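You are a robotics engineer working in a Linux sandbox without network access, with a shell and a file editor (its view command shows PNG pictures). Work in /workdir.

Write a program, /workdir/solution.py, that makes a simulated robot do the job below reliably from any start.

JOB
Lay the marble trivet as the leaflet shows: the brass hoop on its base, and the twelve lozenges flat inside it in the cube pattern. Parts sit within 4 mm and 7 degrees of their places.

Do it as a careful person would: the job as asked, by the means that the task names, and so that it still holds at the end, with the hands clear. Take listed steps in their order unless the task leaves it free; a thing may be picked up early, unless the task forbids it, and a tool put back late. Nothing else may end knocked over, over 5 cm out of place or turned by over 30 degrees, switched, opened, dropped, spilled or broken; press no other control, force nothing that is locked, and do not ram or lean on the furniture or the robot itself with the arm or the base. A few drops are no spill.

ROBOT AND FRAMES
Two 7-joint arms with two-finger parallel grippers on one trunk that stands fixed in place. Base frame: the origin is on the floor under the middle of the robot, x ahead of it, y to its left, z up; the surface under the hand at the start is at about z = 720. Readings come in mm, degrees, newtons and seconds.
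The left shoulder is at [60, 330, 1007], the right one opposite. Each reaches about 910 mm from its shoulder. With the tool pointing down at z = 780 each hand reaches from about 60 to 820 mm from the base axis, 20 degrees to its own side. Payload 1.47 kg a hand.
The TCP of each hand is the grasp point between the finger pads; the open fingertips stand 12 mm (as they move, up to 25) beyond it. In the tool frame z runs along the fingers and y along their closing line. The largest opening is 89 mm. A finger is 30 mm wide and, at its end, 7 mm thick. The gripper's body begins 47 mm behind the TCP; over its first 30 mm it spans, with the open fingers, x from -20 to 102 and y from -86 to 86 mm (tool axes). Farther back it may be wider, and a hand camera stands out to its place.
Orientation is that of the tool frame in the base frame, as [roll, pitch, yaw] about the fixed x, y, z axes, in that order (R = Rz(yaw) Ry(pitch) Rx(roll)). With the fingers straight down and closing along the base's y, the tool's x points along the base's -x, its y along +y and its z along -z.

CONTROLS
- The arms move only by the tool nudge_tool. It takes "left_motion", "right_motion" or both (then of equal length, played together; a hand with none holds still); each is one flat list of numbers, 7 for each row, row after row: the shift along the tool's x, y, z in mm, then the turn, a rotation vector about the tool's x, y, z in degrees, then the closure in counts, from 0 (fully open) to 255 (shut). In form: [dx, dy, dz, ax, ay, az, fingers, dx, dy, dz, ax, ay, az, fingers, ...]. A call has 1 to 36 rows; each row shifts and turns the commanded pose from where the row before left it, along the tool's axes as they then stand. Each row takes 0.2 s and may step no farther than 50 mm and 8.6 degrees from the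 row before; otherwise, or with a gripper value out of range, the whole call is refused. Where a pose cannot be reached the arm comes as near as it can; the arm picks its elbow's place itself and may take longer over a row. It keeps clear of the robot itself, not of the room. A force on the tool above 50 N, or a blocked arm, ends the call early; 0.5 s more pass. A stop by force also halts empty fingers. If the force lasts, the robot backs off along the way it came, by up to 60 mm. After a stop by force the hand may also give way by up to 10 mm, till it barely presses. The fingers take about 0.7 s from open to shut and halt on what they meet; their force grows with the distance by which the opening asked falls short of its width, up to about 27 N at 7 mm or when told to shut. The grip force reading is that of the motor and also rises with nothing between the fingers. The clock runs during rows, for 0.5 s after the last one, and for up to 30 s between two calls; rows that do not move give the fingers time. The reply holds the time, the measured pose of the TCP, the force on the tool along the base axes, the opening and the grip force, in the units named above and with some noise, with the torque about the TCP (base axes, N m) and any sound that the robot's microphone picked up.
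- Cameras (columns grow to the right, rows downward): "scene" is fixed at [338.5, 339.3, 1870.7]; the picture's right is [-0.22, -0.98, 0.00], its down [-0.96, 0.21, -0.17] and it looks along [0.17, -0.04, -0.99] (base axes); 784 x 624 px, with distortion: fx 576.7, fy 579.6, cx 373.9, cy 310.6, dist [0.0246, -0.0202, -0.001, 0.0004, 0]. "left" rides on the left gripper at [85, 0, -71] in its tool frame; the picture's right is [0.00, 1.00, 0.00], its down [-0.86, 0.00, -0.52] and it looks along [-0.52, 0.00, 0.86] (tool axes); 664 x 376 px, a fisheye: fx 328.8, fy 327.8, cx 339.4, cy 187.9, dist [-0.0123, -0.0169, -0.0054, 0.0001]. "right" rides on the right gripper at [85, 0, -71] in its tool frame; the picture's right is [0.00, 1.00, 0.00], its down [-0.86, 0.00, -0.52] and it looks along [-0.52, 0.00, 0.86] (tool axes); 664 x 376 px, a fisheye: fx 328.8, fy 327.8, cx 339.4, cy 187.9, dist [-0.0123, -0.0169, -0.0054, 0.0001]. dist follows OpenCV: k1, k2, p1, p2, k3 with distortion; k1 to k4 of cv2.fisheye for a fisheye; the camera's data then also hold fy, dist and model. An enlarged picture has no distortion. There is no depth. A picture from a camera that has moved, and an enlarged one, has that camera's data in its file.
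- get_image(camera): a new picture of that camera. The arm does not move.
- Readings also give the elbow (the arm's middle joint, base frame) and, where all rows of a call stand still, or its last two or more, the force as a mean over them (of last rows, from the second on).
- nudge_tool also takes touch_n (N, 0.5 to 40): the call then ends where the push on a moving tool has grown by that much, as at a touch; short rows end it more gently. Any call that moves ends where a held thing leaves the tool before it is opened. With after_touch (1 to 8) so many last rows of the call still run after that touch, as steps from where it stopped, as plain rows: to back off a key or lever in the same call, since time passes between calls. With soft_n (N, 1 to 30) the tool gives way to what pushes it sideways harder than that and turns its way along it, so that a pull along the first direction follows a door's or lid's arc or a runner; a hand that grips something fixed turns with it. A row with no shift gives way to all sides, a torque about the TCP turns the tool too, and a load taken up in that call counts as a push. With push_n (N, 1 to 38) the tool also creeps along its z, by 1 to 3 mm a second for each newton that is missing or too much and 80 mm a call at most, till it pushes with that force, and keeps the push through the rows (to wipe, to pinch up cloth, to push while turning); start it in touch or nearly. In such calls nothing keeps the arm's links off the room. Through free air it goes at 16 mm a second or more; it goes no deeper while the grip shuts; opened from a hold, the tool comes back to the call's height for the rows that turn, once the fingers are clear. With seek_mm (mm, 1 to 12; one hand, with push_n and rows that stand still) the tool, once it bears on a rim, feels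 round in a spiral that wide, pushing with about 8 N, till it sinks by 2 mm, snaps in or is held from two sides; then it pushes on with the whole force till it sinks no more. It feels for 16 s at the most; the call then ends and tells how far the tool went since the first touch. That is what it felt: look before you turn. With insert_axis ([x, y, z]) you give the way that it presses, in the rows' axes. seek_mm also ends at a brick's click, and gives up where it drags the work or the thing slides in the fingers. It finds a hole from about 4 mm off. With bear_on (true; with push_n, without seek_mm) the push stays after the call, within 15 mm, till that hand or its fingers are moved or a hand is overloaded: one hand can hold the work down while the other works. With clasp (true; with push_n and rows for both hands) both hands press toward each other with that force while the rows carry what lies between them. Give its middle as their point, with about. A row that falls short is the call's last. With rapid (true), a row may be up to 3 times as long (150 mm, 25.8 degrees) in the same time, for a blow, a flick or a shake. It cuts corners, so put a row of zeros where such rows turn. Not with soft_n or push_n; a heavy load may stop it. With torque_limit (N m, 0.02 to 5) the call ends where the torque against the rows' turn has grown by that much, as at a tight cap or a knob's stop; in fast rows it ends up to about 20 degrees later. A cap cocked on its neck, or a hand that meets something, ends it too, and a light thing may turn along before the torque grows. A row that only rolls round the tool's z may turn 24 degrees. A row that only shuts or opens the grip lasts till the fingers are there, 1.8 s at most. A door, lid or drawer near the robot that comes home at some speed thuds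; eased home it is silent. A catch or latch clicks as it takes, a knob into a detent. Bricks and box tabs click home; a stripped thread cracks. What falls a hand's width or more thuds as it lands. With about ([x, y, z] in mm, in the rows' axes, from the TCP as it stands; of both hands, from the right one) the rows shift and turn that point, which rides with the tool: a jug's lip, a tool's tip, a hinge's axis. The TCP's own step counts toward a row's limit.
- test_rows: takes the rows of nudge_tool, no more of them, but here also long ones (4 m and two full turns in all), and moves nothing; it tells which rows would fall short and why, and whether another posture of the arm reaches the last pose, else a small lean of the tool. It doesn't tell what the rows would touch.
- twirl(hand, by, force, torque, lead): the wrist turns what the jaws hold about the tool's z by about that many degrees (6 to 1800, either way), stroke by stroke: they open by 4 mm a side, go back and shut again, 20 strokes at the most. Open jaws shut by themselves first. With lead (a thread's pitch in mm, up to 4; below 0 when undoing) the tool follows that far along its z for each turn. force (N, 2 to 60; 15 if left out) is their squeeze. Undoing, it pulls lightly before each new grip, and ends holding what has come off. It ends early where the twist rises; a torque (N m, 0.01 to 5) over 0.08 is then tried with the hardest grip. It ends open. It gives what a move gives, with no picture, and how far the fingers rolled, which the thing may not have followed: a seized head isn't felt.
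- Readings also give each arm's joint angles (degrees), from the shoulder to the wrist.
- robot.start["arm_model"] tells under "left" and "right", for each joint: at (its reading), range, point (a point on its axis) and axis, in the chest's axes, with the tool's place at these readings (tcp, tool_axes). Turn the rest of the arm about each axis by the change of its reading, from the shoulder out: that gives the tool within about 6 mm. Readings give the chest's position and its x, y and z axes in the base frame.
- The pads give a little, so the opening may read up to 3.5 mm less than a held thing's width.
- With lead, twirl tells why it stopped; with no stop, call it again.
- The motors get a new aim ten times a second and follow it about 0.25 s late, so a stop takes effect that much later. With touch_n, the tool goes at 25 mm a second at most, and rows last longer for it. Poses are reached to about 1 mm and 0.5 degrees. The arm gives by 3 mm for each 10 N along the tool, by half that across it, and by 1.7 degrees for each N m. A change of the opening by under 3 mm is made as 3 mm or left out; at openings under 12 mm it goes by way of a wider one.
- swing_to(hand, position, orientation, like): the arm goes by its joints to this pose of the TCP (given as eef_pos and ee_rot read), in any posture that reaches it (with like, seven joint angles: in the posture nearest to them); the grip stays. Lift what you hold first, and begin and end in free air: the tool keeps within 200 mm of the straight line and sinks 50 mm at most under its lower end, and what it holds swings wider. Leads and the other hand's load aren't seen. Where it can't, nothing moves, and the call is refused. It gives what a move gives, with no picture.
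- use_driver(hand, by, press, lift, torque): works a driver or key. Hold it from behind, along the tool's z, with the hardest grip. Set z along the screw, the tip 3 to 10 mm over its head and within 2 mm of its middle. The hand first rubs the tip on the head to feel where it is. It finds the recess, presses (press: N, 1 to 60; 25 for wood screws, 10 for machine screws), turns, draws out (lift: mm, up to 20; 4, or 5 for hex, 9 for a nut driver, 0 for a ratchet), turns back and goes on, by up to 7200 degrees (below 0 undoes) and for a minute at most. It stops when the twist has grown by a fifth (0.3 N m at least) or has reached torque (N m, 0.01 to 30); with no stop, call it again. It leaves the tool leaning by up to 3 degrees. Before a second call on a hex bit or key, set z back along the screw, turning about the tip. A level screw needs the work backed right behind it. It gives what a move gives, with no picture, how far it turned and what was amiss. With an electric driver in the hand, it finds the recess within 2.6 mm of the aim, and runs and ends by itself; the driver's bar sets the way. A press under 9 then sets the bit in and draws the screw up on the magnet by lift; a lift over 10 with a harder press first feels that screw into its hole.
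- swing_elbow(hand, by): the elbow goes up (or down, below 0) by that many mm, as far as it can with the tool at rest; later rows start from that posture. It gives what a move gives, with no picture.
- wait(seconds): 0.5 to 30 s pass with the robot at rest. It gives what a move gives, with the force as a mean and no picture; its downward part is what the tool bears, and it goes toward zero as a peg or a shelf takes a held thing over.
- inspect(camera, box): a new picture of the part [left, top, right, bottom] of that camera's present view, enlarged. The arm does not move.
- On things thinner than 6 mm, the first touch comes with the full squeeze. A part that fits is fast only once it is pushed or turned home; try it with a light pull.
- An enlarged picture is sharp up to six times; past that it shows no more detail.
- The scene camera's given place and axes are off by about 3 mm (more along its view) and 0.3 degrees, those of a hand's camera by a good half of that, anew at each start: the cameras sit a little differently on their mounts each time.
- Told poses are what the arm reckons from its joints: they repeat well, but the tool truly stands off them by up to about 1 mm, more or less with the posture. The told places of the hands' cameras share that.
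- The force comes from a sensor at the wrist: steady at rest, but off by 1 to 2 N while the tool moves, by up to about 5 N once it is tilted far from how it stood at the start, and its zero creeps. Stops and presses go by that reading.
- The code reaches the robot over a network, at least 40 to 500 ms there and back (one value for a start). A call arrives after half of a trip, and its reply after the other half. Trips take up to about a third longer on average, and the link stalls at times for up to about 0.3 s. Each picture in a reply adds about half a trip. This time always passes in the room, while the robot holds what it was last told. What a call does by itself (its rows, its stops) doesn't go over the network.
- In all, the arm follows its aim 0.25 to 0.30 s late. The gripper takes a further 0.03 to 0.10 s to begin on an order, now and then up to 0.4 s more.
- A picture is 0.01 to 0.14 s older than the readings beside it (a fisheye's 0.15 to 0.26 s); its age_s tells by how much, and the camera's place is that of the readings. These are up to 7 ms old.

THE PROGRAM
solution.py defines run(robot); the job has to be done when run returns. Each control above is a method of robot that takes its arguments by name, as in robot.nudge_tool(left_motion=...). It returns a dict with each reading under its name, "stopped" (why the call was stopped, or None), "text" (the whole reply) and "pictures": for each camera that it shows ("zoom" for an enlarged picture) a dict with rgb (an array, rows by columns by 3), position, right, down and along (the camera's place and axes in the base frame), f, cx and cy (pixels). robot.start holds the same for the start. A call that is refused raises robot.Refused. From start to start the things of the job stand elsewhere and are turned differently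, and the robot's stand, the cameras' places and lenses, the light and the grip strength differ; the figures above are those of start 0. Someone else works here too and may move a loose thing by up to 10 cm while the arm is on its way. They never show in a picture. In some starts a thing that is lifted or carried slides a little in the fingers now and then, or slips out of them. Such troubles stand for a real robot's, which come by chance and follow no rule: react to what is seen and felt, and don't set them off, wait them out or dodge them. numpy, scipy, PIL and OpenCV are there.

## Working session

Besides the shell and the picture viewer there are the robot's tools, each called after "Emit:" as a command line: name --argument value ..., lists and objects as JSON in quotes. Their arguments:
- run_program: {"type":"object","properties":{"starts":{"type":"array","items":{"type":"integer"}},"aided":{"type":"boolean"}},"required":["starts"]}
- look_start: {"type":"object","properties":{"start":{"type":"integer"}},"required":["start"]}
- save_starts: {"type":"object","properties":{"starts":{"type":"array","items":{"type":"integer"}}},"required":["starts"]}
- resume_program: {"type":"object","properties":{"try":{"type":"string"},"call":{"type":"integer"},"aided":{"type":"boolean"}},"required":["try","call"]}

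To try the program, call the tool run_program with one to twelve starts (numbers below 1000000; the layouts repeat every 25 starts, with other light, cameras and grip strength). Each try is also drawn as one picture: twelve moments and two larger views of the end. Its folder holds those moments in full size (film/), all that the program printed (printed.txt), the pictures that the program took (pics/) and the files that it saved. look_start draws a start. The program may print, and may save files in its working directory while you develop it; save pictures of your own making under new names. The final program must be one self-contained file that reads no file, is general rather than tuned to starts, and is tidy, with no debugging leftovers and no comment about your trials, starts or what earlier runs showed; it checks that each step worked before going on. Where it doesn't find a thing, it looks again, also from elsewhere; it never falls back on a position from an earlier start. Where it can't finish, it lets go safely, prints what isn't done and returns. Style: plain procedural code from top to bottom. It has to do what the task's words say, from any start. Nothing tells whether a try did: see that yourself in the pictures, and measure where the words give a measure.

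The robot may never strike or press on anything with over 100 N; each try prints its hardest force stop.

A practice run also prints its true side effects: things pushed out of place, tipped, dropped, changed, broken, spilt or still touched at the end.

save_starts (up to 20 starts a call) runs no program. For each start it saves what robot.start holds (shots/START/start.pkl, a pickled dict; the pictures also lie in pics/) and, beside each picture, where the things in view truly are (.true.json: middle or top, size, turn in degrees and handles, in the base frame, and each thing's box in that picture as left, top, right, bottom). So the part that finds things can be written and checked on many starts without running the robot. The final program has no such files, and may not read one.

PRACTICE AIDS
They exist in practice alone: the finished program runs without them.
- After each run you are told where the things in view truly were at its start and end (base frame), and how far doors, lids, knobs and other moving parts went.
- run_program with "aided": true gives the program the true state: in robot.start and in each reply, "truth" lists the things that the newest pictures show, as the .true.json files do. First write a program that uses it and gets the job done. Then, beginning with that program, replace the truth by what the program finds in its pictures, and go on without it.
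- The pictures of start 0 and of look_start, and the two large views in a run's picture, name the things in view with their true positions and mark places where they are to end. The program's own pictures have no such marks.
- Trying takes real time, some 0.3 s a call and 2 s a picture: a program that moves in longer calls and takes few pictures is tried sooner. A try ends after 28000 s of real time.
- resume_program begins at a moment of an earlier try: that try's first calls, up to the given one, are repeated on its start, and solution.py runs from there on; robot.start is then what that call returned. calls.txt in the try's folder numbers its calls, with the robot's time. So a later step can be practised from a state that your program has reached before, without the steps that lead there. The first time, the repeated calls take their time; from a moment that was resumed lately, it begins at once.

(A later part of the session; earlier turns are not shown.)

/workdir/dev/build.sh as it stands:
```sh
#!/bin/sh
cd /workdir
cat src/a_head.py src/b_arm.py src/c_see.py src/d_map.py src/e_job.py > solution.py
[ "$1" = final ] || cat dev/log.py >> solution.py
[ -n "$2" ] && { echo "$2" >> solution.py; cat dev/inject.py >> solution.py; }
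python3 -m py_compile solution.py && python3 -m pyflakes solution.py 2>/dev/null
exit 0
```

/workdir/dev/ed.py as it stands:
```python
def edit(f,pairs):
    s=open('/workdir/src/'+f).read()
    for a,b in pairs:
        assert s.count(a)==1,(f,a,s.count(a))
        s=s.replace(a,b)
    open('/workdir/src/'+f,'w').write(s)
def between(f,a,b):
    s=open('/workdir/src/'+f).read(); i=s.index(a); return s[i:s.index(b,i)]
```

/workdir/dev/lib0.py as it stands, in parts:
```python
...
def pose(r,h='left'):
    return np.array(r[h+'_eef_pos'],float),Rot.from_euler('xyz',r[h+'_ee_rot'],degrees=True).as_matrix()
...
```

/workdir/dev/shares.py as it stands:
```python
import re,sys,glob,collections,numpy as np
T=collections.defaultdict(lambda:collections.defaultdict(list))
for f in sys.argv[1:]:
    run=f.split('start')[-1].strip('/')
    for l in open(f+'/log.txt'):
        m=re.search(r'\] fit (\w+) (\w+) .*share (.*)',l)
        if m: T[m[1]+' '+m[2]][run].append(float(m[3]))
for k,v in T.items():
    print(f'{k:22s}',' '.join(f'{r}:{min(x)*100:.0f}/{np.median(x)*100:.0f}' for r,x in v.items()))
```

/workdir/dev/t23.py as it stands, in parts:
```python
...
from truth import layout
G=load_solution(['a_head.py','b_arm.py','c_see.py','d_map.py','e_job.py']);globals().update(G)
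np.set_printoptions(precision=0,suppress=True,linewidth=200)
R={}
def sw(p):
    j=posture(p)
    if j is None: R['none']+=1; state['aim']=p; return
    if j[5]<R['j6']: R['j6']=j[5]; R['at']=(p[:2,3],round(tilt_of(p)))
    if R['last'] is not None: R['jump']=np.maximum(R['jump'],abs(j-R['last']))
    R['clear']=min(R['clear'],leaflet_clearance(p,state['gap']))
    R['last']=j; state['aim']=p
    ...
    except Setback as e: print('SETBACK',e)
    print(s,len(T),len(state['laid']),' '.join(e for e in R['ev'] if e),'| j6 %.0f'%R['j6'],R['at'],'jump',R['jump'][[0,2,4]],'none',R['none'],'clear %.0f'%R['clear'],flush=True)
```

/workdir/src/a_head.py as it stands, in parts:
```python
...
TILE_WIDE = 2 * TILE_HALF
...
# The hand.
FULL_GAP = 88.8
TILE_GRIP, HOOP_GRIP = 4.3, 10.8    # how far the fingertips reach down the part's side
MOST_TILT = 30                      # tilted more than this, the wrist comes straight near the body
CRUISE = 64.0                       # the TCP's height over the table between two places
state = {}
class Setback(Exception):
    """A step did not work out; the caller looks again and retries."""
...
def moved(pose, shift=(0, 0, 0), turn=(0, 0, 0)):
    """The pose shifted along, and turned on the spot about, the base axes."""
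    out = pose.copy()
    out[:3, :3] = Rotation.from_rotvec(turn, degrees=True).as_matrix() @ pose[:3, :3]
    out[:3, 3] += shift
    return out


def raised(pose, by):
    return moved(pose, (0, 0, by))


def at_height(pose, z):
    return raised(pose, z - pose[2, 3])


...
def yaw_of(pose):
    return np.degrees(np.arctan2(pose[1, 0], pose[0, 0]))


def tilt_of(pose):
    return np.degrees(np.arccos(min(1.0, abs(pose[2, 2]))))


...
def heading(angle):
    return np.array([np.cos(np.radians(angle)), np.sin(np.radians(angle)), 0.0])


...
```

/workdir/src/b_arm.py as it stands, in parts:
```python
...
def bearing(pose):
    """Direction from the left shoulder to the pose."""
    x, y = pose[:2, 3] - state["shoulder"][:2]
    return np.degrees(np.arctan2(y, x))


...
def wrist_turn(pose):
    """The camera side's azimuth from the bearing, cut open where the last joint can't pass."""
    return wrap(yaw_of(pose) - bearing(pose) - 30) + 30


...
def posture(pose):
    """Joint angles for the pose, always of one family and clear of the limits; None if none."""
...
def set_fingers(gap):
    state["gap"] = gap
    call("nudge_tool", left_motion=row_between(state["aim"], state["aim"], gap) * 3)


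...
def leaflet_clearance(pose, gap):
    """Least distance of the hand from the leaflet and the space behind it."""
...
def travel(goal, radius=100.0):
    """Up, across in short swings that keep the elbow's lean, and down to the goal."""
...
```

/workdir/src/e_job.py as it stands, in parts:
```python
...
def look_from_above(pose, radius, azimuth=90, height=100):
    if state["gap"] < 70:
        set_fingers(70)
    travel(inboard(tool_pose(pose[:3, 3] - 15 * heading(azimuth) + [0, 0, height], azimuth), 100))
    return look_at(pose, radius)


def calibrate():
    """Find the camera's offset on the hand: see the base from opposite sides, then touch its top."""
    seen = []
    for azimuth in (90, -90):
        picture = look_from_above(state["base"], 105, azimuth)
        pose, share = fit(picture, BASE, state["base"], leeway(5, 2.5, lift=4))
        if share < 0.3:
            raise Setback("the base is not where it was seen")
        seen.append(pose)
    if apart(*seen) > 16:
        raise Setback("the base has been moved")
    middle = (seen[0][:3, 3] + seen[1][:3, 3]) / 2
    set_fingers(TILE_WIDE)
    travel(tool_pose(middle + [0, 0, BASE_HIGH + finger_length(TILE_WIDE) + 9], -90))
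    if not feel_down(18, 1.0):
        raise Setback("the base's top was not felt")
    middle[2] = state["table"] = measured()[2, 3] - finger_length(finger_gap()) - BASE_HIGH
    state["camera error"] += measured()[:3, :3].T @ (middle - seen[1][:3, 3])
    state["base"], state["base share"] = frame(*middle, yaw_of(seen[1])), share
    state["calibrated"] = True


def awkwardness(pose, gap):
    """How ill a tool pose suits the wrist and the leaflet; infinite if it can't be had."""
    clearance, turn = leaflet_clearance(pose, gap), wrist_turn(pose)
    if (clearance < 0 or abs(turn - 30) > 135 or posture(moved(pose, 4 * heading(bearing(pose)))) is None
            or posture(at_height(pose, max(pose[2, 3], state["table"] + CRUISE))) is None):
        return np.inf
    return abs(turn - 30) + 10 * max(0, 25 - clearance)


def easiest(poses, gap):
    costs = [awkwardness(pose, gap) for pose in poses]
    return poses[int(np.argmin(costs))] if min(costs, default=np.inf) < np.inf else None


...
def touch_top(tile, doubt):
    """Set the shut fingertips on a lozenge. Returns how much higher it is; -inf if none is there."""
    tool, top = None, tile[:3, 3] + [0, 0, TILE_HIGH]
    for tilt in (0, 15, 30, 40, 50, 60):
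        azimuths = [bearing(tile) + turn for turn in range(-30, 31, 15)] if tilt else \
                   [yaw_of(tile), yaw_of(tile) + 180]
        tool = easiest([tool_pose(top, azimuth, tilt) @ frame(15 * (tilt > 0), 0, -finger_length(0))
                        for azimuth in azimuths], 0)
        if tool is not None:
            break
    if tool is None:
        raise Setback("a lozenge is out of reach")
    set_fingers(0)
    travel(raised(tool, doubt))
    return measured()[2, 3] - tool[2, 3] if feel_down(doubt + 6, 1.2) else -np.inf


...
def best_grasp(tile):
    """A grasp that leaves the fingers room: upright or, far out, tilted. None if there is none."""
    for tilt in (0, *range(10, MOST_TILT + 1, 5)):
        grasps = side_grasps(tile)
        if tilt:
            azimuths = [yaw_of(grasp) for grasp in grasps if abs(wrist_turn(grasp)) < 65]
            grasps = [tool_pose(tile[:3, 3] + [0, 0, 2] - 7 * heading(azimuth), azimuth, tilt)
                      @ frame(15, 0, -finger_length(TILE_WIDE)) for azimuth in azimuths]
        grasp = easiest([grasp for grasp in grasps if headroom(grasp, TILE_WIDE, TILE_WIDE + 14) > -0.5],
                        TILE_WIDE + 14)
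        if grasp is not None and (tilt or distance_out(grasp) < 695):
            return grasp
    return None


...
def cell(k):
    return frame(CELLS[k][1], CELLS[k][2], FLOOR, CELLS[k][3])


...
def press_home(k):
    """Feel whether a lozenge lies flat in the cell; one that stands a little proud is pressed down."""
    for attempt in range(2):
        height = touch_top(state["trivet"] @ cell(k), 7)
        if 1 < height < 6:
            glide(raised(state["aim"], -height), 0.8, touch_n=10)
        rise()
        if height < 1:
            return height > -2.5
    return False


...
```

```bash
cd /workdir; python3 - <<'E'
exec(open('dev/ed.py').read())
edit('e_job.py',[
(between('e_job.py','    clearance, turn = leaflet_clearance(pose, gap), wrist_turn(pose)','def easiest'),
'''    clearance, turn = leaflet_clearance(pose, gap), wrist_turn(pose)
    if clearance < 0 or abs(turn - 30) > 135 or posture(moved(pose, 4 * heading(bearing(pose)))) is None:
        return np.inf
    joints = posture(at_height(pose, max(pose[2, 3], state["table"] + CRUISE)))
    if joints is None:
        return np.inf
    return abs(turn - 30) + 10 * max(0, 25 - clearance) + 10 * max(0, 20 - joints[5])


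'''),
('for tilt in (0, 15, 30, 40, 50, 60):','for tilt in (0, 15, *range(25, 61, 5)):'),
])
s=open('dev/t23.py').read()
s=s.replace("    R['clear']=min(R['clear'],leaflet_clearance(p,state['gap']))","    c=leaflet_clearance(p,state['gap'])\n    if c<R['clear']: R['clear']=c; R['cat']=(p[:2,3],round(tilt_of(p)),round(yaw_of(p)),len(state['laid']),state['leaflet'][:2,3])").replace("'clear %.0f'%R['clear'],","'clear %.0f'%R['clear'],R['cat'] if R['clear']<15 else '',")
open('dev/t23.py','w').write(s)
E
(python3 dev/t23.py 0 1 3 4 5 6 > dev/o1.txt &  python3 dev/t23.py 9 12 13 14 22 24 > dev/o2.txt; wait); cat dev/o1.txt dev/o2.txt | sed 's/array//g; s/ 12 12//'; grep -m1 "<< survey" runs/018_start6/log.txt | cut -c1-80
```

```text
0 t10 t10 t10 d45 t25 | j6 19 (([601., -30.]), 30) jump [23. 15. 37.] none 0 clear 21 
1 t15 d35 t25 | j6 29 (([695., 659.]), 32) jump [33. 14. 29.] none 0 clear 34 
3 t10 t20 d45 t25 | j6 19 (([844., 652.]), 45) jump [42. 29. 42.] none 0 clear 21 
4 d35 t30 t10 t10 d30 t20 | j6 17 (([604., -25.]), 30) jump [31. 20. 36.] none 0 clear 31 
5 d35 t20 t15 | j6 35 (([636.,  90.]), 15) jump [24. 17. 21.] none 0 clear 20 
6 d45 t30 d25 t20 t10 | j6 20 (([556., -89.]), 25) jump [27. 20. 24.] none 0 clear -3 (([811., 571.]), 30, -12, 1, ([793., 315.]))
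9 t20 t30 t10 d25 t15 | j6 20 (([615.,  33.]), 30) jump [26. 15. 34.] none 0 clear 16 
12 d25 t15 t10 d40 t25 | j6 20 (([630.,  19.]), 25) jump [41. 24. 34.] none 0 clear 10 (([814., 605.]), 25, 36, 11, ([793., 315.]))
13 t20 t20 d40 t25 t10 t10 | j6 13 (([622.,   4.]), 30) jump [28. 13. 34.] none 0 clear 37 
14 t10 t15 t10 t10 d40 t25 | j6 27 (([673., 711.]), 35) jump [30. 13. 36.] none 0 clear 21 
22 t15 t10 t10 d35 t20 | j6 13 (([605., -24.]), 30) jump [36. 18. 31.] none 0 clear 35 
24 d35 t25 t15 | j6 34 (([589., 708.]), 25) jump [31. 17. 34.] none 0 clear 65 
[23 p4 31s] << survey ('(800.00 284.00 720.00 yaw 0.00 tilt 0.00)', '(606.00 332
```

```bash
cd /workdir; python3 - <<'E'
exec(open('dev/ed.py').read())
edit('a_head.py',[('FULL_GAP = 88.8\n','FULL_GAP, VIEW_GAP = 88.8, 70.0     # the fingers fully open, and open enough to see between them\n')])
edit('e_job.py',[
('''> -0.5],
                        TILE_WIDE + 14)''','''> -0.5],
                        VIEW_GAP)'''),
('''    if state["gap"] < 70:
        set_fingers(70)''','''    if state["gap"] < VIEW_GAP:
        set_fingers(VIEW_GAP)'''),
('''    set_fingers(70)
    travel(raised(grasp, 34))''','''    set_fingers(VIEW_GAP)
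    travel(raised(grasp, 34))'''),
('''    set_fingers(70)
    picture =''','''    set_fingers(VIEW_GAP)
    picture ='''),
])
E
(python3 dev/t23.py 6 9 3 > dev/o1.txt &  python3 dev/t23.py 12 5 11 > dev/o2.txt; wait); cat dev/o1.txt dev/o2.txt | sed 's/array//g; s/ 12 12//'; python3 dev/shares.py runs/025_* | grep -v "sort_in\|stray"; for r in runs/025_*; do dev/story.sh ${r#runs/} | tr '\n' ' ' | cut -c1-260; echo; done; dev/build.sh dev
```

```text
6 d45 d25 t20 d25 t20 t10 | j6 20 (([556., -89.]), 25) jump [27. 20. 24.] none 0 clear 12 (([757., 127.]), 10, -33, 11, ([793., 315.]))
9 t20 t30 t10 d25 d15 t10 | j6 20 (([615.,  33.]), 30) jump [26. 15. 34.] none 0 clear 24 
3 t10 t20 d45 t25 | j6 19 (([844., 652.]), 45) jump [42. 29. 42.] none 0 clear 21 
12 d25 t15 t10 d40 t25 | j6 20 (([630.,  19.]), 25) jump [41. 24. 34.] none 0 clear 10 (([814., 605.]), 25, 36, 11, ([793., 315.]))
5 d35 t20 t15 | j6 35 (([636.,  90.]), 15) jump [24. 17. 21.] none 0 clear 20 
11 t10 | j6 40 (([417.,  84.]), 0) jump [37. 19. 12.] none 0 clear 20 
calibrate BASE         100:51/53 101:61/62 102:53/56 107:61/64 108:61/62 109:62/62
take_hoop HOOP         100:13/72 101:84/84 102:74/74 107:83/85 108:10/86 109:78/80
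measure_held HOOP      100:62/66 101:76/78 102:64/66 107:81/84 108:79/80 109:73/75
lay_hoop BASE          100:58/62 101:64/67 102:57/58 107:65/67 108:61/68 109:62/70
hoop_is_seated HOOP    100:78/78 101:90/90 102:80/80 107:82/82 108:85/85 109:80/80
take_tile TILE         100:50/59 101:56/69 102:55/60 107:60/70 108:66/72 109:57/64
measure_held TILE      100:57/65 101:64/72 102:60/66 107:66/73 108:66/71 109:65/69
measure_trivet TRIV    100:37/48 101:46/61 102:43/55 107:43/59 108:48/59 109:47/61
measure_laid TOP       100:42/59 101:48/67 102:49/65 107:51/68 108:58/71 109:51/68
S12  p8 SETBACK the hoop is not where it was seen S12 I0 I1 I2 I3 I4 I5 set_down I6 set_down I7 I8 set_down I9 I10 set_down  p67 SETBACK swing_to was refused: it found no way there; not set_down  p67 SETBACK swing_to was refused: it found no way there; not set

S12 I0 I1 I2 I3 I4 I5 shift_laid5 slide set_down I6 I7 shift_laid3 slide I8 I9  p53 SETBACK  : SLIP; the comm S3 I9 I10 h=6.0 set_down I11 

S12 I0 I1 set_down I2 I3 I4 I5 I6 I7 shift_laid7 slide I8 I9 I10 set_down I11 

S12 I0 I1 set_down I2 I3 I4 I5 set_down I6 I7 I8 I9 shift_laid9 slide I10 set_down I11 

S12  p8 SETBACK the hoop is not where it was seen S12 I0 I1 set_down I2 I3 I4 I5 set_down I6 I7 set_down I8 I9 set_down I10 I11 

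S12 I0 I1 set_down I2 set_down I3 I4 I5 set_down I6 I7 I8 I9 set_down I10 I11 
```

```bash
cd /workdir; python3 - <<'E'
exec(open('dev/ed.py').read())
edit('e_job.py',[
('''cell(k), 7)
        if 1 < height < 6:''','''cell(k), 9)
        if 1 < height < 8:'''),
('''    if share < 0.3:
        raise Setback("the trivet is not as it was left")''','''    if share < 0.26:
        raise Setback("the trivet is not as it was left")'''),
])
E
dev/build.sh dev
```

```text
(no output)
```

Emit:
run_program --starts '[125,103,104,106,112,119,121,122]'

```text
start 125: the program ran to its end; ended at 921 s after 724 calls; force stops 0; side effects: none; picture: runs/026_start125/film.png
truly, at the start (base frame, mm): brass hoop middle [416.0, 569.0, 726.0], turned 109.0 degrees; marble lozenge middle [654.0, -98.0, 725.0], turned -159.0 degrees; marble lozenge middle [500.0, 91.0, 725.0], turned 40.0 degrees; marble lozenge middle [825.0, -52.0, 725.0], turned 25.0 degrees; marble lozenge middle [484.0, 198.0, 725.0], turned 87.0 degrees; marble lozenge middle [599.0, 179.0, 725.0], turned 11.0 degrees; marble lozenge middle [747.0, 502.0, 725.0], turned -76.0 degrees; marble lozenge middle [608.0, -7.0, 725.0], turned -14.0 degrees; marble lozenge middle [735.0, 240.0, 725.0], turned -38.0 degrees; marble lozenge middle [715.0, 120.0, 725.0], turned -71.0 degrees; marble lozenge middle [598.0, 664.0, 725.0], turned -65.0 degrees; marble lozenge middle [595.0, 98.0, 725.0], turned -89.0 degrees; marble lozenge middle [723.0, 13.0, 725.0], turned -172.0 degrees; trivet base middle [605.0, 330.0, 726.0], turned -90.0 degrees
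truly, at the end (base frame, mm): brass hoop middle [605.0, 330.0, 733.0], turned 90.0 degrees; marble lozenge middle [589.0, 360.0, 737.0], turned 121.0 degrees; marble lozenge middle [606.0, 270.0, 737.0], turned 0.0 degrees; marble lozenge middle [555.0, 361.0, 737.0], turned 61.0 degrees; marble lozenge middle [658.0, 361.0, 737.0], turned 120.0 degrees; marble lozenge middle [605.0, 390.0, 737.0], turned 0.0 degrees; marble lozenge middle [589.0, 301.0, 737.0], turned -119.0 degrees; marble lozenge middle [570.0, 330.0, 737.0], turned 0.0 degrees; marble lozenge middle [623.0, 361.0, 737.0], turned -119.0 degrees; marble lozenge middle [553.0, 301.0, 737.0], turned -60.0 degrees; marble lozenge middle [640.0, 331.0, 737.0], turned -179.0 degrees; marble lozenge middle [658.0, 301.0, 737.0], turned -119.0 degrees; marble lozenge middle [624.0, 301.0, 737.0], turned -59.0 degrees; trivet base middle [605.0, 330.0, 726.0], turned -90.0 degrees; leaflet middle [895.0, 310.0, 853.0], turned -90.0 degrees
Setback: the hoop is not seated
The trivet is laid.

start 103: the program ran to its end; ended at 1066 s after 764 calls; force stops 0; side effects: none; picture: runs/026_start103/film.png
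truly, at the start (base frame, mm): brass hoop middle [455.0, 556.0, 726.0], turned 141.0 degrees; marble lozenge middle [654.0, -105.0, 725.0], turned 178.0 degrees; marble lozenge middle [469.0, 279.0, 725.0], turned 152.0 degrees; marble lozenge middle [780.0, 30.0, 725.0], turned 97.0 degrees; marble lozenge middle [580.0, 136.0, 725.0], turned -121.0 degrees; marble lozenge middle [349.0, 265.0, 725.0], turned 3.0 degrees; marble lozenge middle [849.0, 655.0, 725.0], turned -110.0 degrees; marble lozenge middle [516.0, -32.0, 725.0], turned -76.0 degrees; marble lozenge middle [621.0, 505.0, 725.0], turned 168.0 degrees; marble lozenge middle [656.0, 145.0, 725.0], turned -83.0 degrees; marble lozenge middle [690.0, 618.0, 725.0], turned 56.0 degrees; marble lozenge middle [752.0, 337.0, 725.0], turned 79.0 degrees; marble lozenge middle [306.0, 86.0, 725.0], turned 130.0 degrees; trivet base middle [605.0, 330.0, 726.0], turned -90.0 degrees
truly, at the end (base frame, mm): brass hoop middle [606.0, 330.0, 733.0], turned 150.0 degrees; marble lozenge middle [590.0, 360.0, 737.0], turned 120.0 degrees; marble lozenge middle [606.0, 390.0, 737.0], turned 180.0 degrees; marble lozenge middle [658.0, 301.0, 737.0], turned -119.0 degrees; marble lozenge middle [553.0, 301.0, 737.0], turned -60.0 degrees; marble lozenge middle [605.0, 270.0, 737.0], turned -1.0 degrees; marble lozenge middle [555.0, 360.0, 737.0], turned -121.0 degrees; marble lozenge middle [571.0, 329.0, 737.0], turned -1.0 degrees; marble lozenge middle [588.0, 300.0, 737.0], turned -123.0 degrees; marble lozenge middle [658.0, 361.0, 737.0], turned -60.0 degrees; marble lozenge middle [640.0, 330.0, 737.0], turned 0.0 degrees; marble lozenge middle [623.0, 360.0, 737.0], turned 60.0 degrees; marble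 lozenge middle [624.0, 300.0, 737.0], turned 120.0 degrees; trivet base middle [605.0, 330.0, 726.0], turned -90.0 degrees; leaflet middle [889.0, 310.0, 853.0], turned -90.0 degrees
Setback: the hoop is not where it was seen
Setback: stopped in row 4 (left hand): the held thing left the tool; the commanded pose is now the measured one
Setback: stopped in row 4 (left hand): the held thing left the tool; the commanded pose is now the measured one
The trivet is laid.

start 104: the program ran to its end; ended at 1512 s after 981 calls; force stops 0; side effects: none; picture: runs/026_start104/film.png
truly, at the start (base frame, mm): brass hoop middle [548.0, 639.0, 726.0], turned 161.0 degrees; marble lozenge middle [640.0, -106.0, 725.0], turned -169.0 degrees; marble lozenge middle [340.0, 317.0, 725.0], turned 111.0 degrees; marble lozenge middle [787.0, -25.0, 725.0], turned 167.0 degrees; marble lozenge middle [387.0, 85.0, 725.0], turned -52.0 degrees; marble lozenge middle [445.0, 335.0, 725.0], turned 99.0 degrees; marble lozenge middle [608.0, 491.0, 725.0], turned 80.0 degrees; marble lozenge middle [509.0, -38.0, 725.0], turned -77.0 degrees; marble lozenge middle [733.0, 330.0, 725.0], turned -21.0 degrees; marble lozenge middle [715.0, 57.0, 725.0], turned -105.0 degrees; marble lozenge middle [819.0, 670.0, 725.0], turned -170.0 degrees; marble lozenge middle [586.0, 184.0, 725.0], turned -34.0 degrees; marble lozenge middle [692.0, 163.0, 725.0], turned -63.0 degrees; trivet base middle [605.0, 330.0, 726.0], turned -90.0 degrees
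truly, at the end (base frame, mm): brass hoop middle [605.0, 330.0, 733.0], turned 150.0 degrees; marble lozenge middle [588.0, 361.0, 737.0], turned 119.0 degrees; marble lozenge middle [606.0, 270.0, 737.0], turned 0.0 degrees; marble lozenge middle [553.0, 361.0, 737.0], turned -120.0 degrees; marble lozenge middle [623.0, 301.0, 737.0], turned -60.0 degrees; marble lozenge middle [606.0, 390.0, 737.0], turned 0.0 degrees; marble lozenge middle [658.0, 300.0, 737.0], turned 60.0 degrees; marble lozenge middle [640.0, 330.0, 737.0], turned 0.0 degrees; marble lozenge middle [624.0, 361.0, 737.0], turned -120.0 degrees; marble lozenge middle [554.0, 300.0, 737.0], turned 119.0 degrees; marble lozenge middle [571.0, 331.0, 737.0], turned 180.0 degrees; marble lozenge middle [588.0, 302.0, 737.0], turned 60.0 degrees; marble lozenge middle [658.0, 360.0, 737.0], turned -61.0 degrees; trivet base middle [605.0, 330.0, 726.0], turned -90.0 degrees; leaflet middle [891.0, 298.0, 853.0], turned -92.0 degrees
Setback: stopped (left hand): the held thing left the tool; the commanded pose is now the measured one
Setback: a lozenge is not where it was seen
Setback: a fallen lozenge was not caught
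Setback: stopped in row 3 (left hand): the held thing left the tool; the commanded pose is now the measured one
Setback: stopped (left hand): the held thing left the tool; the commanded pose is now the measured one
The trivet is laid.

start 106: the program ran to its end; ended at 1133 s after 767 calls; force stops 0; side effects: none; picture: runs/026_start106/film.png
truly, at the start (base frame, mm): brass hoop middle [593.0, 676.0, 726.0], turned -132.0 degrees; marble lozenge middle [605.0, 83.0, 725.0], turned -88.0 degrees; marble lozenge middle [610.0, -32.0, 725.0], turned -159.0 degrees; marble lozenge middle [754.0, 129.0, 725.0], turned 87.0 degrees; marble lozenge middle [491.0, 181.0, 725.0], turned -72.0 degrees; marble lozenge middle [428.0, 291.0, 725.0], turned -48.0 degrees; marble lozenge middle [411.0, 380.0, 725.0], turned 174.0 degrees; marble lozenge middle [724.0, -114.0, 725.0], turned 154.0 degrees; marble lozenge middle [523.0, 479.0, 725.0], turned 33.0 degrees; marble lozenge middle [680.0, 95.0, 725.0], turned -25.0 degrees; marble lozenge middle [860.0, 584.0, 725.0], turned 108.0 degrees; marble lozenge middle [735.0, 271.0, 725.0], turned 122.0 degrees; marble lozenge middle [377.0, 55.0, 725.0], turned 86.0 degrees; trivet base middle [605.0, 330.0, 726.0], turned -90.0 degrees
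truly, at the end (base frame, mm): brass hoop middle [605.0, 330.0, 733.0], turned -150.0 degrees; marble lozenge middle [622.0, 301.0, 737.0], turned -60.0 degrees; marble lozenge middle [640.0, 332.0, 737.0], turned -179.0 degrees; marble lozenge middle [555.0, 361.0, 737.0], turned -121.0 degrees; marble lozenge middle [657.0, 361.0, 737.0], turned -59.0 degrees; marble lozenge middle [605.0, 391.0, 737.0], turned 0.0 degrees; marble lozenge middle [657.0, 301.0, 737.0], turned -119.0 degrees; marble lozenge middle [571.0, 331.0, 737.0], turned -180.0 degrees; marble lozenge middle [588.0, 302.0, 737.0], turned 60.0 degrees; marble lozenge middle [554.0, 301.0, 737.0], turned -61.0 degrees; marble lozenge middle [605.0, 272.0, 737.0], turned -179.0 degrees; marble lozenge middle [623.0, 361.0, 737.0], turned 61.0 degrees; marble lozenge middle [589.0, 360.0, 737.0], turned 119.0 degrees; trivet base middle [605.0, 330.0, 726.0], turned -90.0 degrees; leaflet middle [893.0, 288.0, 853.0], turned -90.0 degrees
Setback: stopped (left hand): the held thing left the tool; the commanded pose is now the measured one
Setback: stopped (left hand): the held thing left the tool; the commanded pose is now the measured one
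Setback: stopped (left hand): the held thing left the tool; the commanded pose is now the measured one
The trivet is laid.

start 112: the program ran to its end; ended at 874 s after 627 calls; force stops 0; side effects: none; picture: runs/026_start112/film.png
truly, at the start (base frame, mm): brass hoop middle [495.0, 556.0, 726.0], turned 50.0 degrees; marble lozenge middle [709.0, 180.0, 725.0], turned 28.0 degrees; marble lozenge middle [795.0, 19.0, 725.0], turned -36.0 degrees; marble lozenge middle [549.0, -44.0, 725.0], turned 150.0 degrees; marble lozenge middle [484.0, 165.0, 725.0], turned -16.0 degrees; marble lozenge middle [466.0, 350.0, 725.0], turned 171.0 degrees; marble lozenge middle [860.0, 618.0, 725.0], turned 96.0 degrees; marble lozenge middle [476.0, 35.0, 725.0], turned -13.0 degrees; marble lozenge middle [729.0, 340.0, 725.0], turned -100.0 degrees; marble lozenge middle [316.0, 224.0, 725.0], turned 74.0 degrees; marble lozenge middle [669.0, 611.0, 725.0], turned -165.0 degrees; marble lozenge middle [727.0, 96.0, 725.0], turned 1.0 degrees; marble lozenge middle [598.0, 66.0, 725.0], turned -20.0 degrees; trivet base middle [605.0, 330.0, 726.0], turned -90.0 degrees
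truly, at the end (base frame, mm): brass hoop middle [605.0, 330.0, 733.0], turned 30.0 degrees; marble lozenge middle [658.0, 360.0, 737.0], turned -60.0 degrees; marble lozenge middle [572.0, 330.0, 737.0], turned -1.0 degrees; marble lozenge middle [658.0, 300.0, 737.0], turned -120.0 degrees; marble lozenge middle [554.0, 300.0, 737.0], turned -61.0 degrees; marble lozenge middle [607.0, 390.0, 737.0], turned 180.0 degrees; marble lozenge middle [554.0, 361.0, 737.0], turned 58.0 degrees; marble lozenge middle [641.0, 330.0, 737.0], turned 0.0 degrees; marble lozenge middle [623.0, 360.0, 737.0], turned -120.0 degrees; marble lozenge middle [589.0, 361.0, 737.0], turned 119.0 degrees; marble lozenge middle [605.0, 270.0, 737.0], turned 180.0 degrees; marble lozenge middle [588.0, 300.0, 737.0], turned 60.0 degrees; marble lozenge middle [623.0, 300.0, 737.0], turned -61.0 degrees; trivet base middle [605.0, 330.0, 726.0], turned -90.0 degrees; leaflet middle [883.0, 309.0, 853.0], turned -91.0 degrees
The trivet is laid.

start 119: the program ran to its end; ended at 899 s after 696 calls; force stops 0; side effects: none; picture: runs/026_start119/film.png
truly, at the start (base frame, mm): brass hoop middle [509.0, 583.0, 726.0], turned -108.0 degrees; marble lozenge middle [771.0, -72.0, 725.0], turned 99.0 degrees; marble lozenge middle [420.0, 426.0, 725.0], turned 124.0 degrees; marble lozenge middle [555.0, 169.0, 725.0], turned -4.0 degrees; marble lozenge middle [457.0, 315.0, 725.0], turned 153.0 degrees; marble lozenge middle [632.0, 121.0, 725.0], turned 103.0 degrees; marble lozenge middle [734.0, 375.0, 725.0], turned -58.0 degrees; marble lozenge middle [617.0, -30.0, 725.0], turned -31.0 degrees; marble lozenge middle [728.0, 267.0, 725.0], turned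 -73.0 degrees; marble lozenge middle [521.0, -26.0, 725.0], turned -123.0 degrees; marble lozenge middle [748.0, 614.0, 725.0], turned -118.0 degrees; marble lozenge middle [723.0, 184.0, 725.0], turned -16.0 degrees; marble lozenge middle [469.0, 120.0, 725.0], turned 63.0 degrees; trivet base middle [605.0, 330.0, 726.0], turned -90.0 degrees
truly, at the end (base frame, mm): brass hoop middle [605.0, 330.0, 733.0], turned 150.0 degrees; marble lozenge middle [588.0, 359.0, 737.0], turned 120.0 degrees; marble lozenge middle [605.0, 390.0, 737.0], turned 0.0 degrees; marble lozenge middle [658.0, 301.0, 737.0], turned 62.0 degrees; marble lozenge middle [657.0, 361.0, 737.0], turned 121.0 degrees; marble lozenge middle [605.0, 270.0, 737.0], turned -179.0 degrees; marble lozenge middle [623.0, 360.0, 737.0], turned -120.0 degrees; marble lozenge middle [570.0, 330.0, 737.0], turned 0.0 degrees; marble lozenge middle [589.0, 300.0, 737.0], turned -120.0 degrees; marble lozenge middle [623.0, 300.0, 737.0], turned -59.0 degrees; marble lozenge middle [641.0, 331.0, 737.0], turned -179.0 degrees; marble lozenge middle [553.0, 360.0, 737.0], turned 59.0 degrees; marble lozenge middle [554.0, 300.0, 737.0], turned 120.0 degrees; trivet base middle [605.0, 330.0, 726.0], turned -90.0 degrees; leaflet middle [899.0, 321.0, 853.0], turned -90.0 degrees
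Setback: the hoop has slid in the fingers
Setback: stopped (left hand): the held thing left the tool; the commanded pose is now the measured one
Setback: stopped (left hand): the held thing left the tool; the commanded pose is now the measured one
The trivet is laid.

start 121: the program ran to its end; ended at 1123 s after 858 calls; force stops 0; side effects: none; picture: runs/026_start121/film.png
truly, at the start (base frame, mm): brass hoop middle [518.0, 636.0, 726.0], turned -107.0 degrees; marble lozenge middle [663.0, -39.0, 725.0], turned 162.0 degrees; marble lozenge middle [455.0, 153.0, 725.0], turned -24.0 degrees; marble lozenge middle [800.0, 12.0, 725.0], turned 129.0 degrees; marble lozenge middle [370.0, 265.0, 725.0], turned 102.0 degrees; marble lozenge middle [469.0, 240.0, 725.0], turned -22.0 degrees; marble lozenge middle [685.0, 484.0, 725.0], turned -96.0 degrees; marble lozenge middle [451.0, -20.0, 725.0], turned 48.0 degrees; marble lozenge middle [439.0, 415.0, 725.0], turned -107.0 degrees; marble lozenge middle [719.0, 156.0, 725.0], turned 112.0 degrees; marble lozenge middle [685.0, 640.0, 725.0], turned -12.0 degrees; marble lozenge middle [736.0, 331.0, 725.0], turned 43.0 degrees; marble lozenge middle [615.0, 69.0, 725.0], turned -47.0 degrees; trivet base middle [605.0, 330.0, 726.0], turned -90.0 degrees
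truly, at the end (base frame, mm): brass hoop middle [605.0, 330.0, 733.0], turned -150.0 degrees; marble lozenge middle [588.0, 360.0, 737.0], turned 119.0 degrees; marble lozenge middle [606.0, 270.0, 737.0], turned 0.0 degrees; marble lozenge middle [554.0, 362.0, 737.0], turned -120.0 degrees; marble lozenge middle [552.0, 301.0, 737.0], turned 120.0 degrees; marble lozenge middle [606.0, 391.0, 737.0], turned 0.0 degrees; marble lozenge middle [657.0, 301.0, 737.0], turned -120.0 degrees; marble lozenge middle [570.0, 331.0, 737.0], turned 1.0 degrees; marble lozenge middle [586.0, 301.0, 737.0], turned -120.0 degrees; marble lozenge middle [658.0, 360.0, 737.0], turned 120.0 degrees; marble lozenge middle [639.0, 332.0, 737.0], turned -1.0 degrees; marble lozenge middle [622.0, 361.0, 737.0], turned 59.0 degrees; marble lozenge middle [623.0, 301.0, 737.0], turned -60.0 degrees; trivet base middle [605.0, 330.0, 726.0], turned -90.0 degrees; leaflet middle [895.0, 382.0, 853.0], turned -89.0 degrees
Setback: stopped in row 1 (left hand): the held thing left the tool; the commanded pose is now the measured one
Setback: stopped (left hand): the held thing left the tool; the commanded pose is now the measured one
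Setback: a lozenge does not lie flat in its cell
Setback: a fallen lozenge was not caught
The trivet is laid.

start 122: the program ran to its end; ended at 843 s after 686 calls; force stops 0; side effects: none; picture: runs/026_start122/film.png
truly, at the start (base frame, mm): brass hoop middle [560.0, 572.0, 726.0], turned -34.0 degrees; marble lozenge middle [400.0, 176.0, 725.0], turned -125.0 degrees; marble lozenge middle [633.0, 47.0, 725.0], turned -17.0 degrees; marble lozenge middle [800.0, -42.0, 725.0], turned 72.0 degrees; marble lozenge middle [488.0, 124.0, 725.0], turned 1.0 degrees; marble lozenge middle [651.0, -104.0, 725.0], turned -82.0 degrees; marble lozenge middle [730.0, 308.0, 725.0], turned 179.0 degrees; marble lozenge middle [381.0, 28.0, 725.0], turned -141.0 degrees; marble lozenge middle [730.0, 237.0, 725.0], turned -86.0 degrees; marble lozenge middle [397.0, 316.0, 725.0], turned 10.0 degrees; marble lozenge middle [746.0, 662.0, 725.0], turned -76.0 degrees; marble lozenge middle [730.0, 68.0, 725.0], turned 56.0 degrees; marble lozenge middle [557.0, -81.0, 725.0], turned -74.0 degrees; trivet base middle [605.0, 330.0, 726.0], turned -90.0 degrees
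truly, at the end (base frame, mm): brass hoop middle [605.0, 330.0, 733.0], turned -30.0 degrees; marble lozenge middle [623.0, 300.0, 737.0], turned -61.0 degrees; marble lozenge middle [605.0, 391.0, 737.0], turned 0.0 degrees; marble lozenge middle [553.0, 361.0, 737.0], turned -121.0 degrees; marble lozenge middle [554.0, 301.0, 737.0], turned -60.0 degrees; marble lozenge middle [571.0, 331.0, 737.0], turned 0.0 degrees; marble lozenge middle [588.0, 301.0, 737.0], turned -120.0 degrees; marble lozenge middle [641.0, 330.0, 737.0], turned 179.0 degrees; marble lozenge middle [624.0, 361.0, 737.0], turned -119.0 degrees; marble lozenge middle [658.0, 361.0, 737.0], turned -60.0 degrees; marble lozenge middle [605.0, 270.0, 737.0], turned -180.0 degrees; marble lozenge middle [658.0, 301.0, 737.0], turned 60.0 degrees; marble lozenge middle [589.0, 360.0, 737.0], turned -60.0 degrees; trivet base middle [605.0, 330.0, 726.0], turned -90.0 degrees; leaflet middle [885.0, 304.0, 853.0], turned -89.0 degrees
The trivet is laid.
```

```bash
cd /workdir && ls && ls runs | tail -20 && cat dev/build.sh && cat dev/story.sh && wc -l src/*.py
```

```text
__pycache__
dev
pics
runs
shots
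solution.py
src
src_v1
src_v2
start0
022_start13
022_start14
023_start13
023_start24
024_start1
024_start8
025_start100
025_start101
025_start102
025_start107
025_start108
025_start109
026_start103
026_start104
026_start106
026_start112
026_start119
026_start121
026_start122
026_start125
#!/bin/sh
cd /workdir
cat src/a_head.py src/b_arm.py src/c_see.py src/d_map.py src/e_job.py > solution.py
[ "$1" = final ] || cat dev/log.py >> solution.py
[ -n "$2" ] && { echo "$2" >> solution.py; cat dev/inject.py >> solution.py; }
python3 -m py_compile solution.py && python3 -m pyflakes solution.py 2>/dev/null
exit 0
#!/bin/sh
# compact story: only what differs from a plain lay
python3 - "$1" <<'P'
import re,sys
out=[];last=''
for l in open(f'/workdir/runs/{sys.argv[1]}/log.txt'):
    m=re.match(r'\[(\d+) p(\d+) (\d+)s\] (.*)',l)
    if not m: continue
    n,p,t,s=m.groups()
    s=re.sub(r' tilt 0\.\d+','',s); s=re.sub(r'(\d)\.\d+',r'\1',s) if not s.startswith(('<< touch','unknown')) else s
    s=s.replace(' yaw','').replace('(left hand)','')
    w=None
    if s.startswith('INJECT'): w='\n'+f'p{p} '+s
    elif re.match('SETBACK in (take_stock|lay_tile|lay_hoop)',s) and 'injected' not in s: w='\n'+f'p{p} SETBACK '+s.split(' ',3)[3][:48].replace('stopped','').replace('the held thing left the tool','SLIP')
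    elif s.startswith('<< survey'): w='S%d'%len(re.findall(r'[wgb]\d+,',s))
    elif s.startswith('unknown'): w=f'p{p}?'+s.split()[-1]
    elif s.startswith('>> fetch_stray'): w='fetch'+s[14:]
    elif s.startswith('<< touch_top'):
        h=float(s.split()[-1])
        if last.startswith('fetch') or not -1.2<h<0.6: w=f'h={h:.1f}'
    elif s.startswith('>> insert_tile'): w='I'+s.split()[-1]
    elif re.match('>> (slide|lift_off|widen|sort_in|set_down|shift_laid)',s): w=s.split()[1]+(s.split()[2] if 'shift' in s else '')
    elif s.startswith('<< belongs'): w=s.split()[-1]
    elif s.startswith('SOUND'): w=s[:80]
    if w: out.append(w); last=w
print(' '.join(out))
P
  129 src/a_head.py
  229 src/b_arm.py
  207 src/c_see.py
  179 src/d_map.py
  648 src/e_job.py
 1392 total
```

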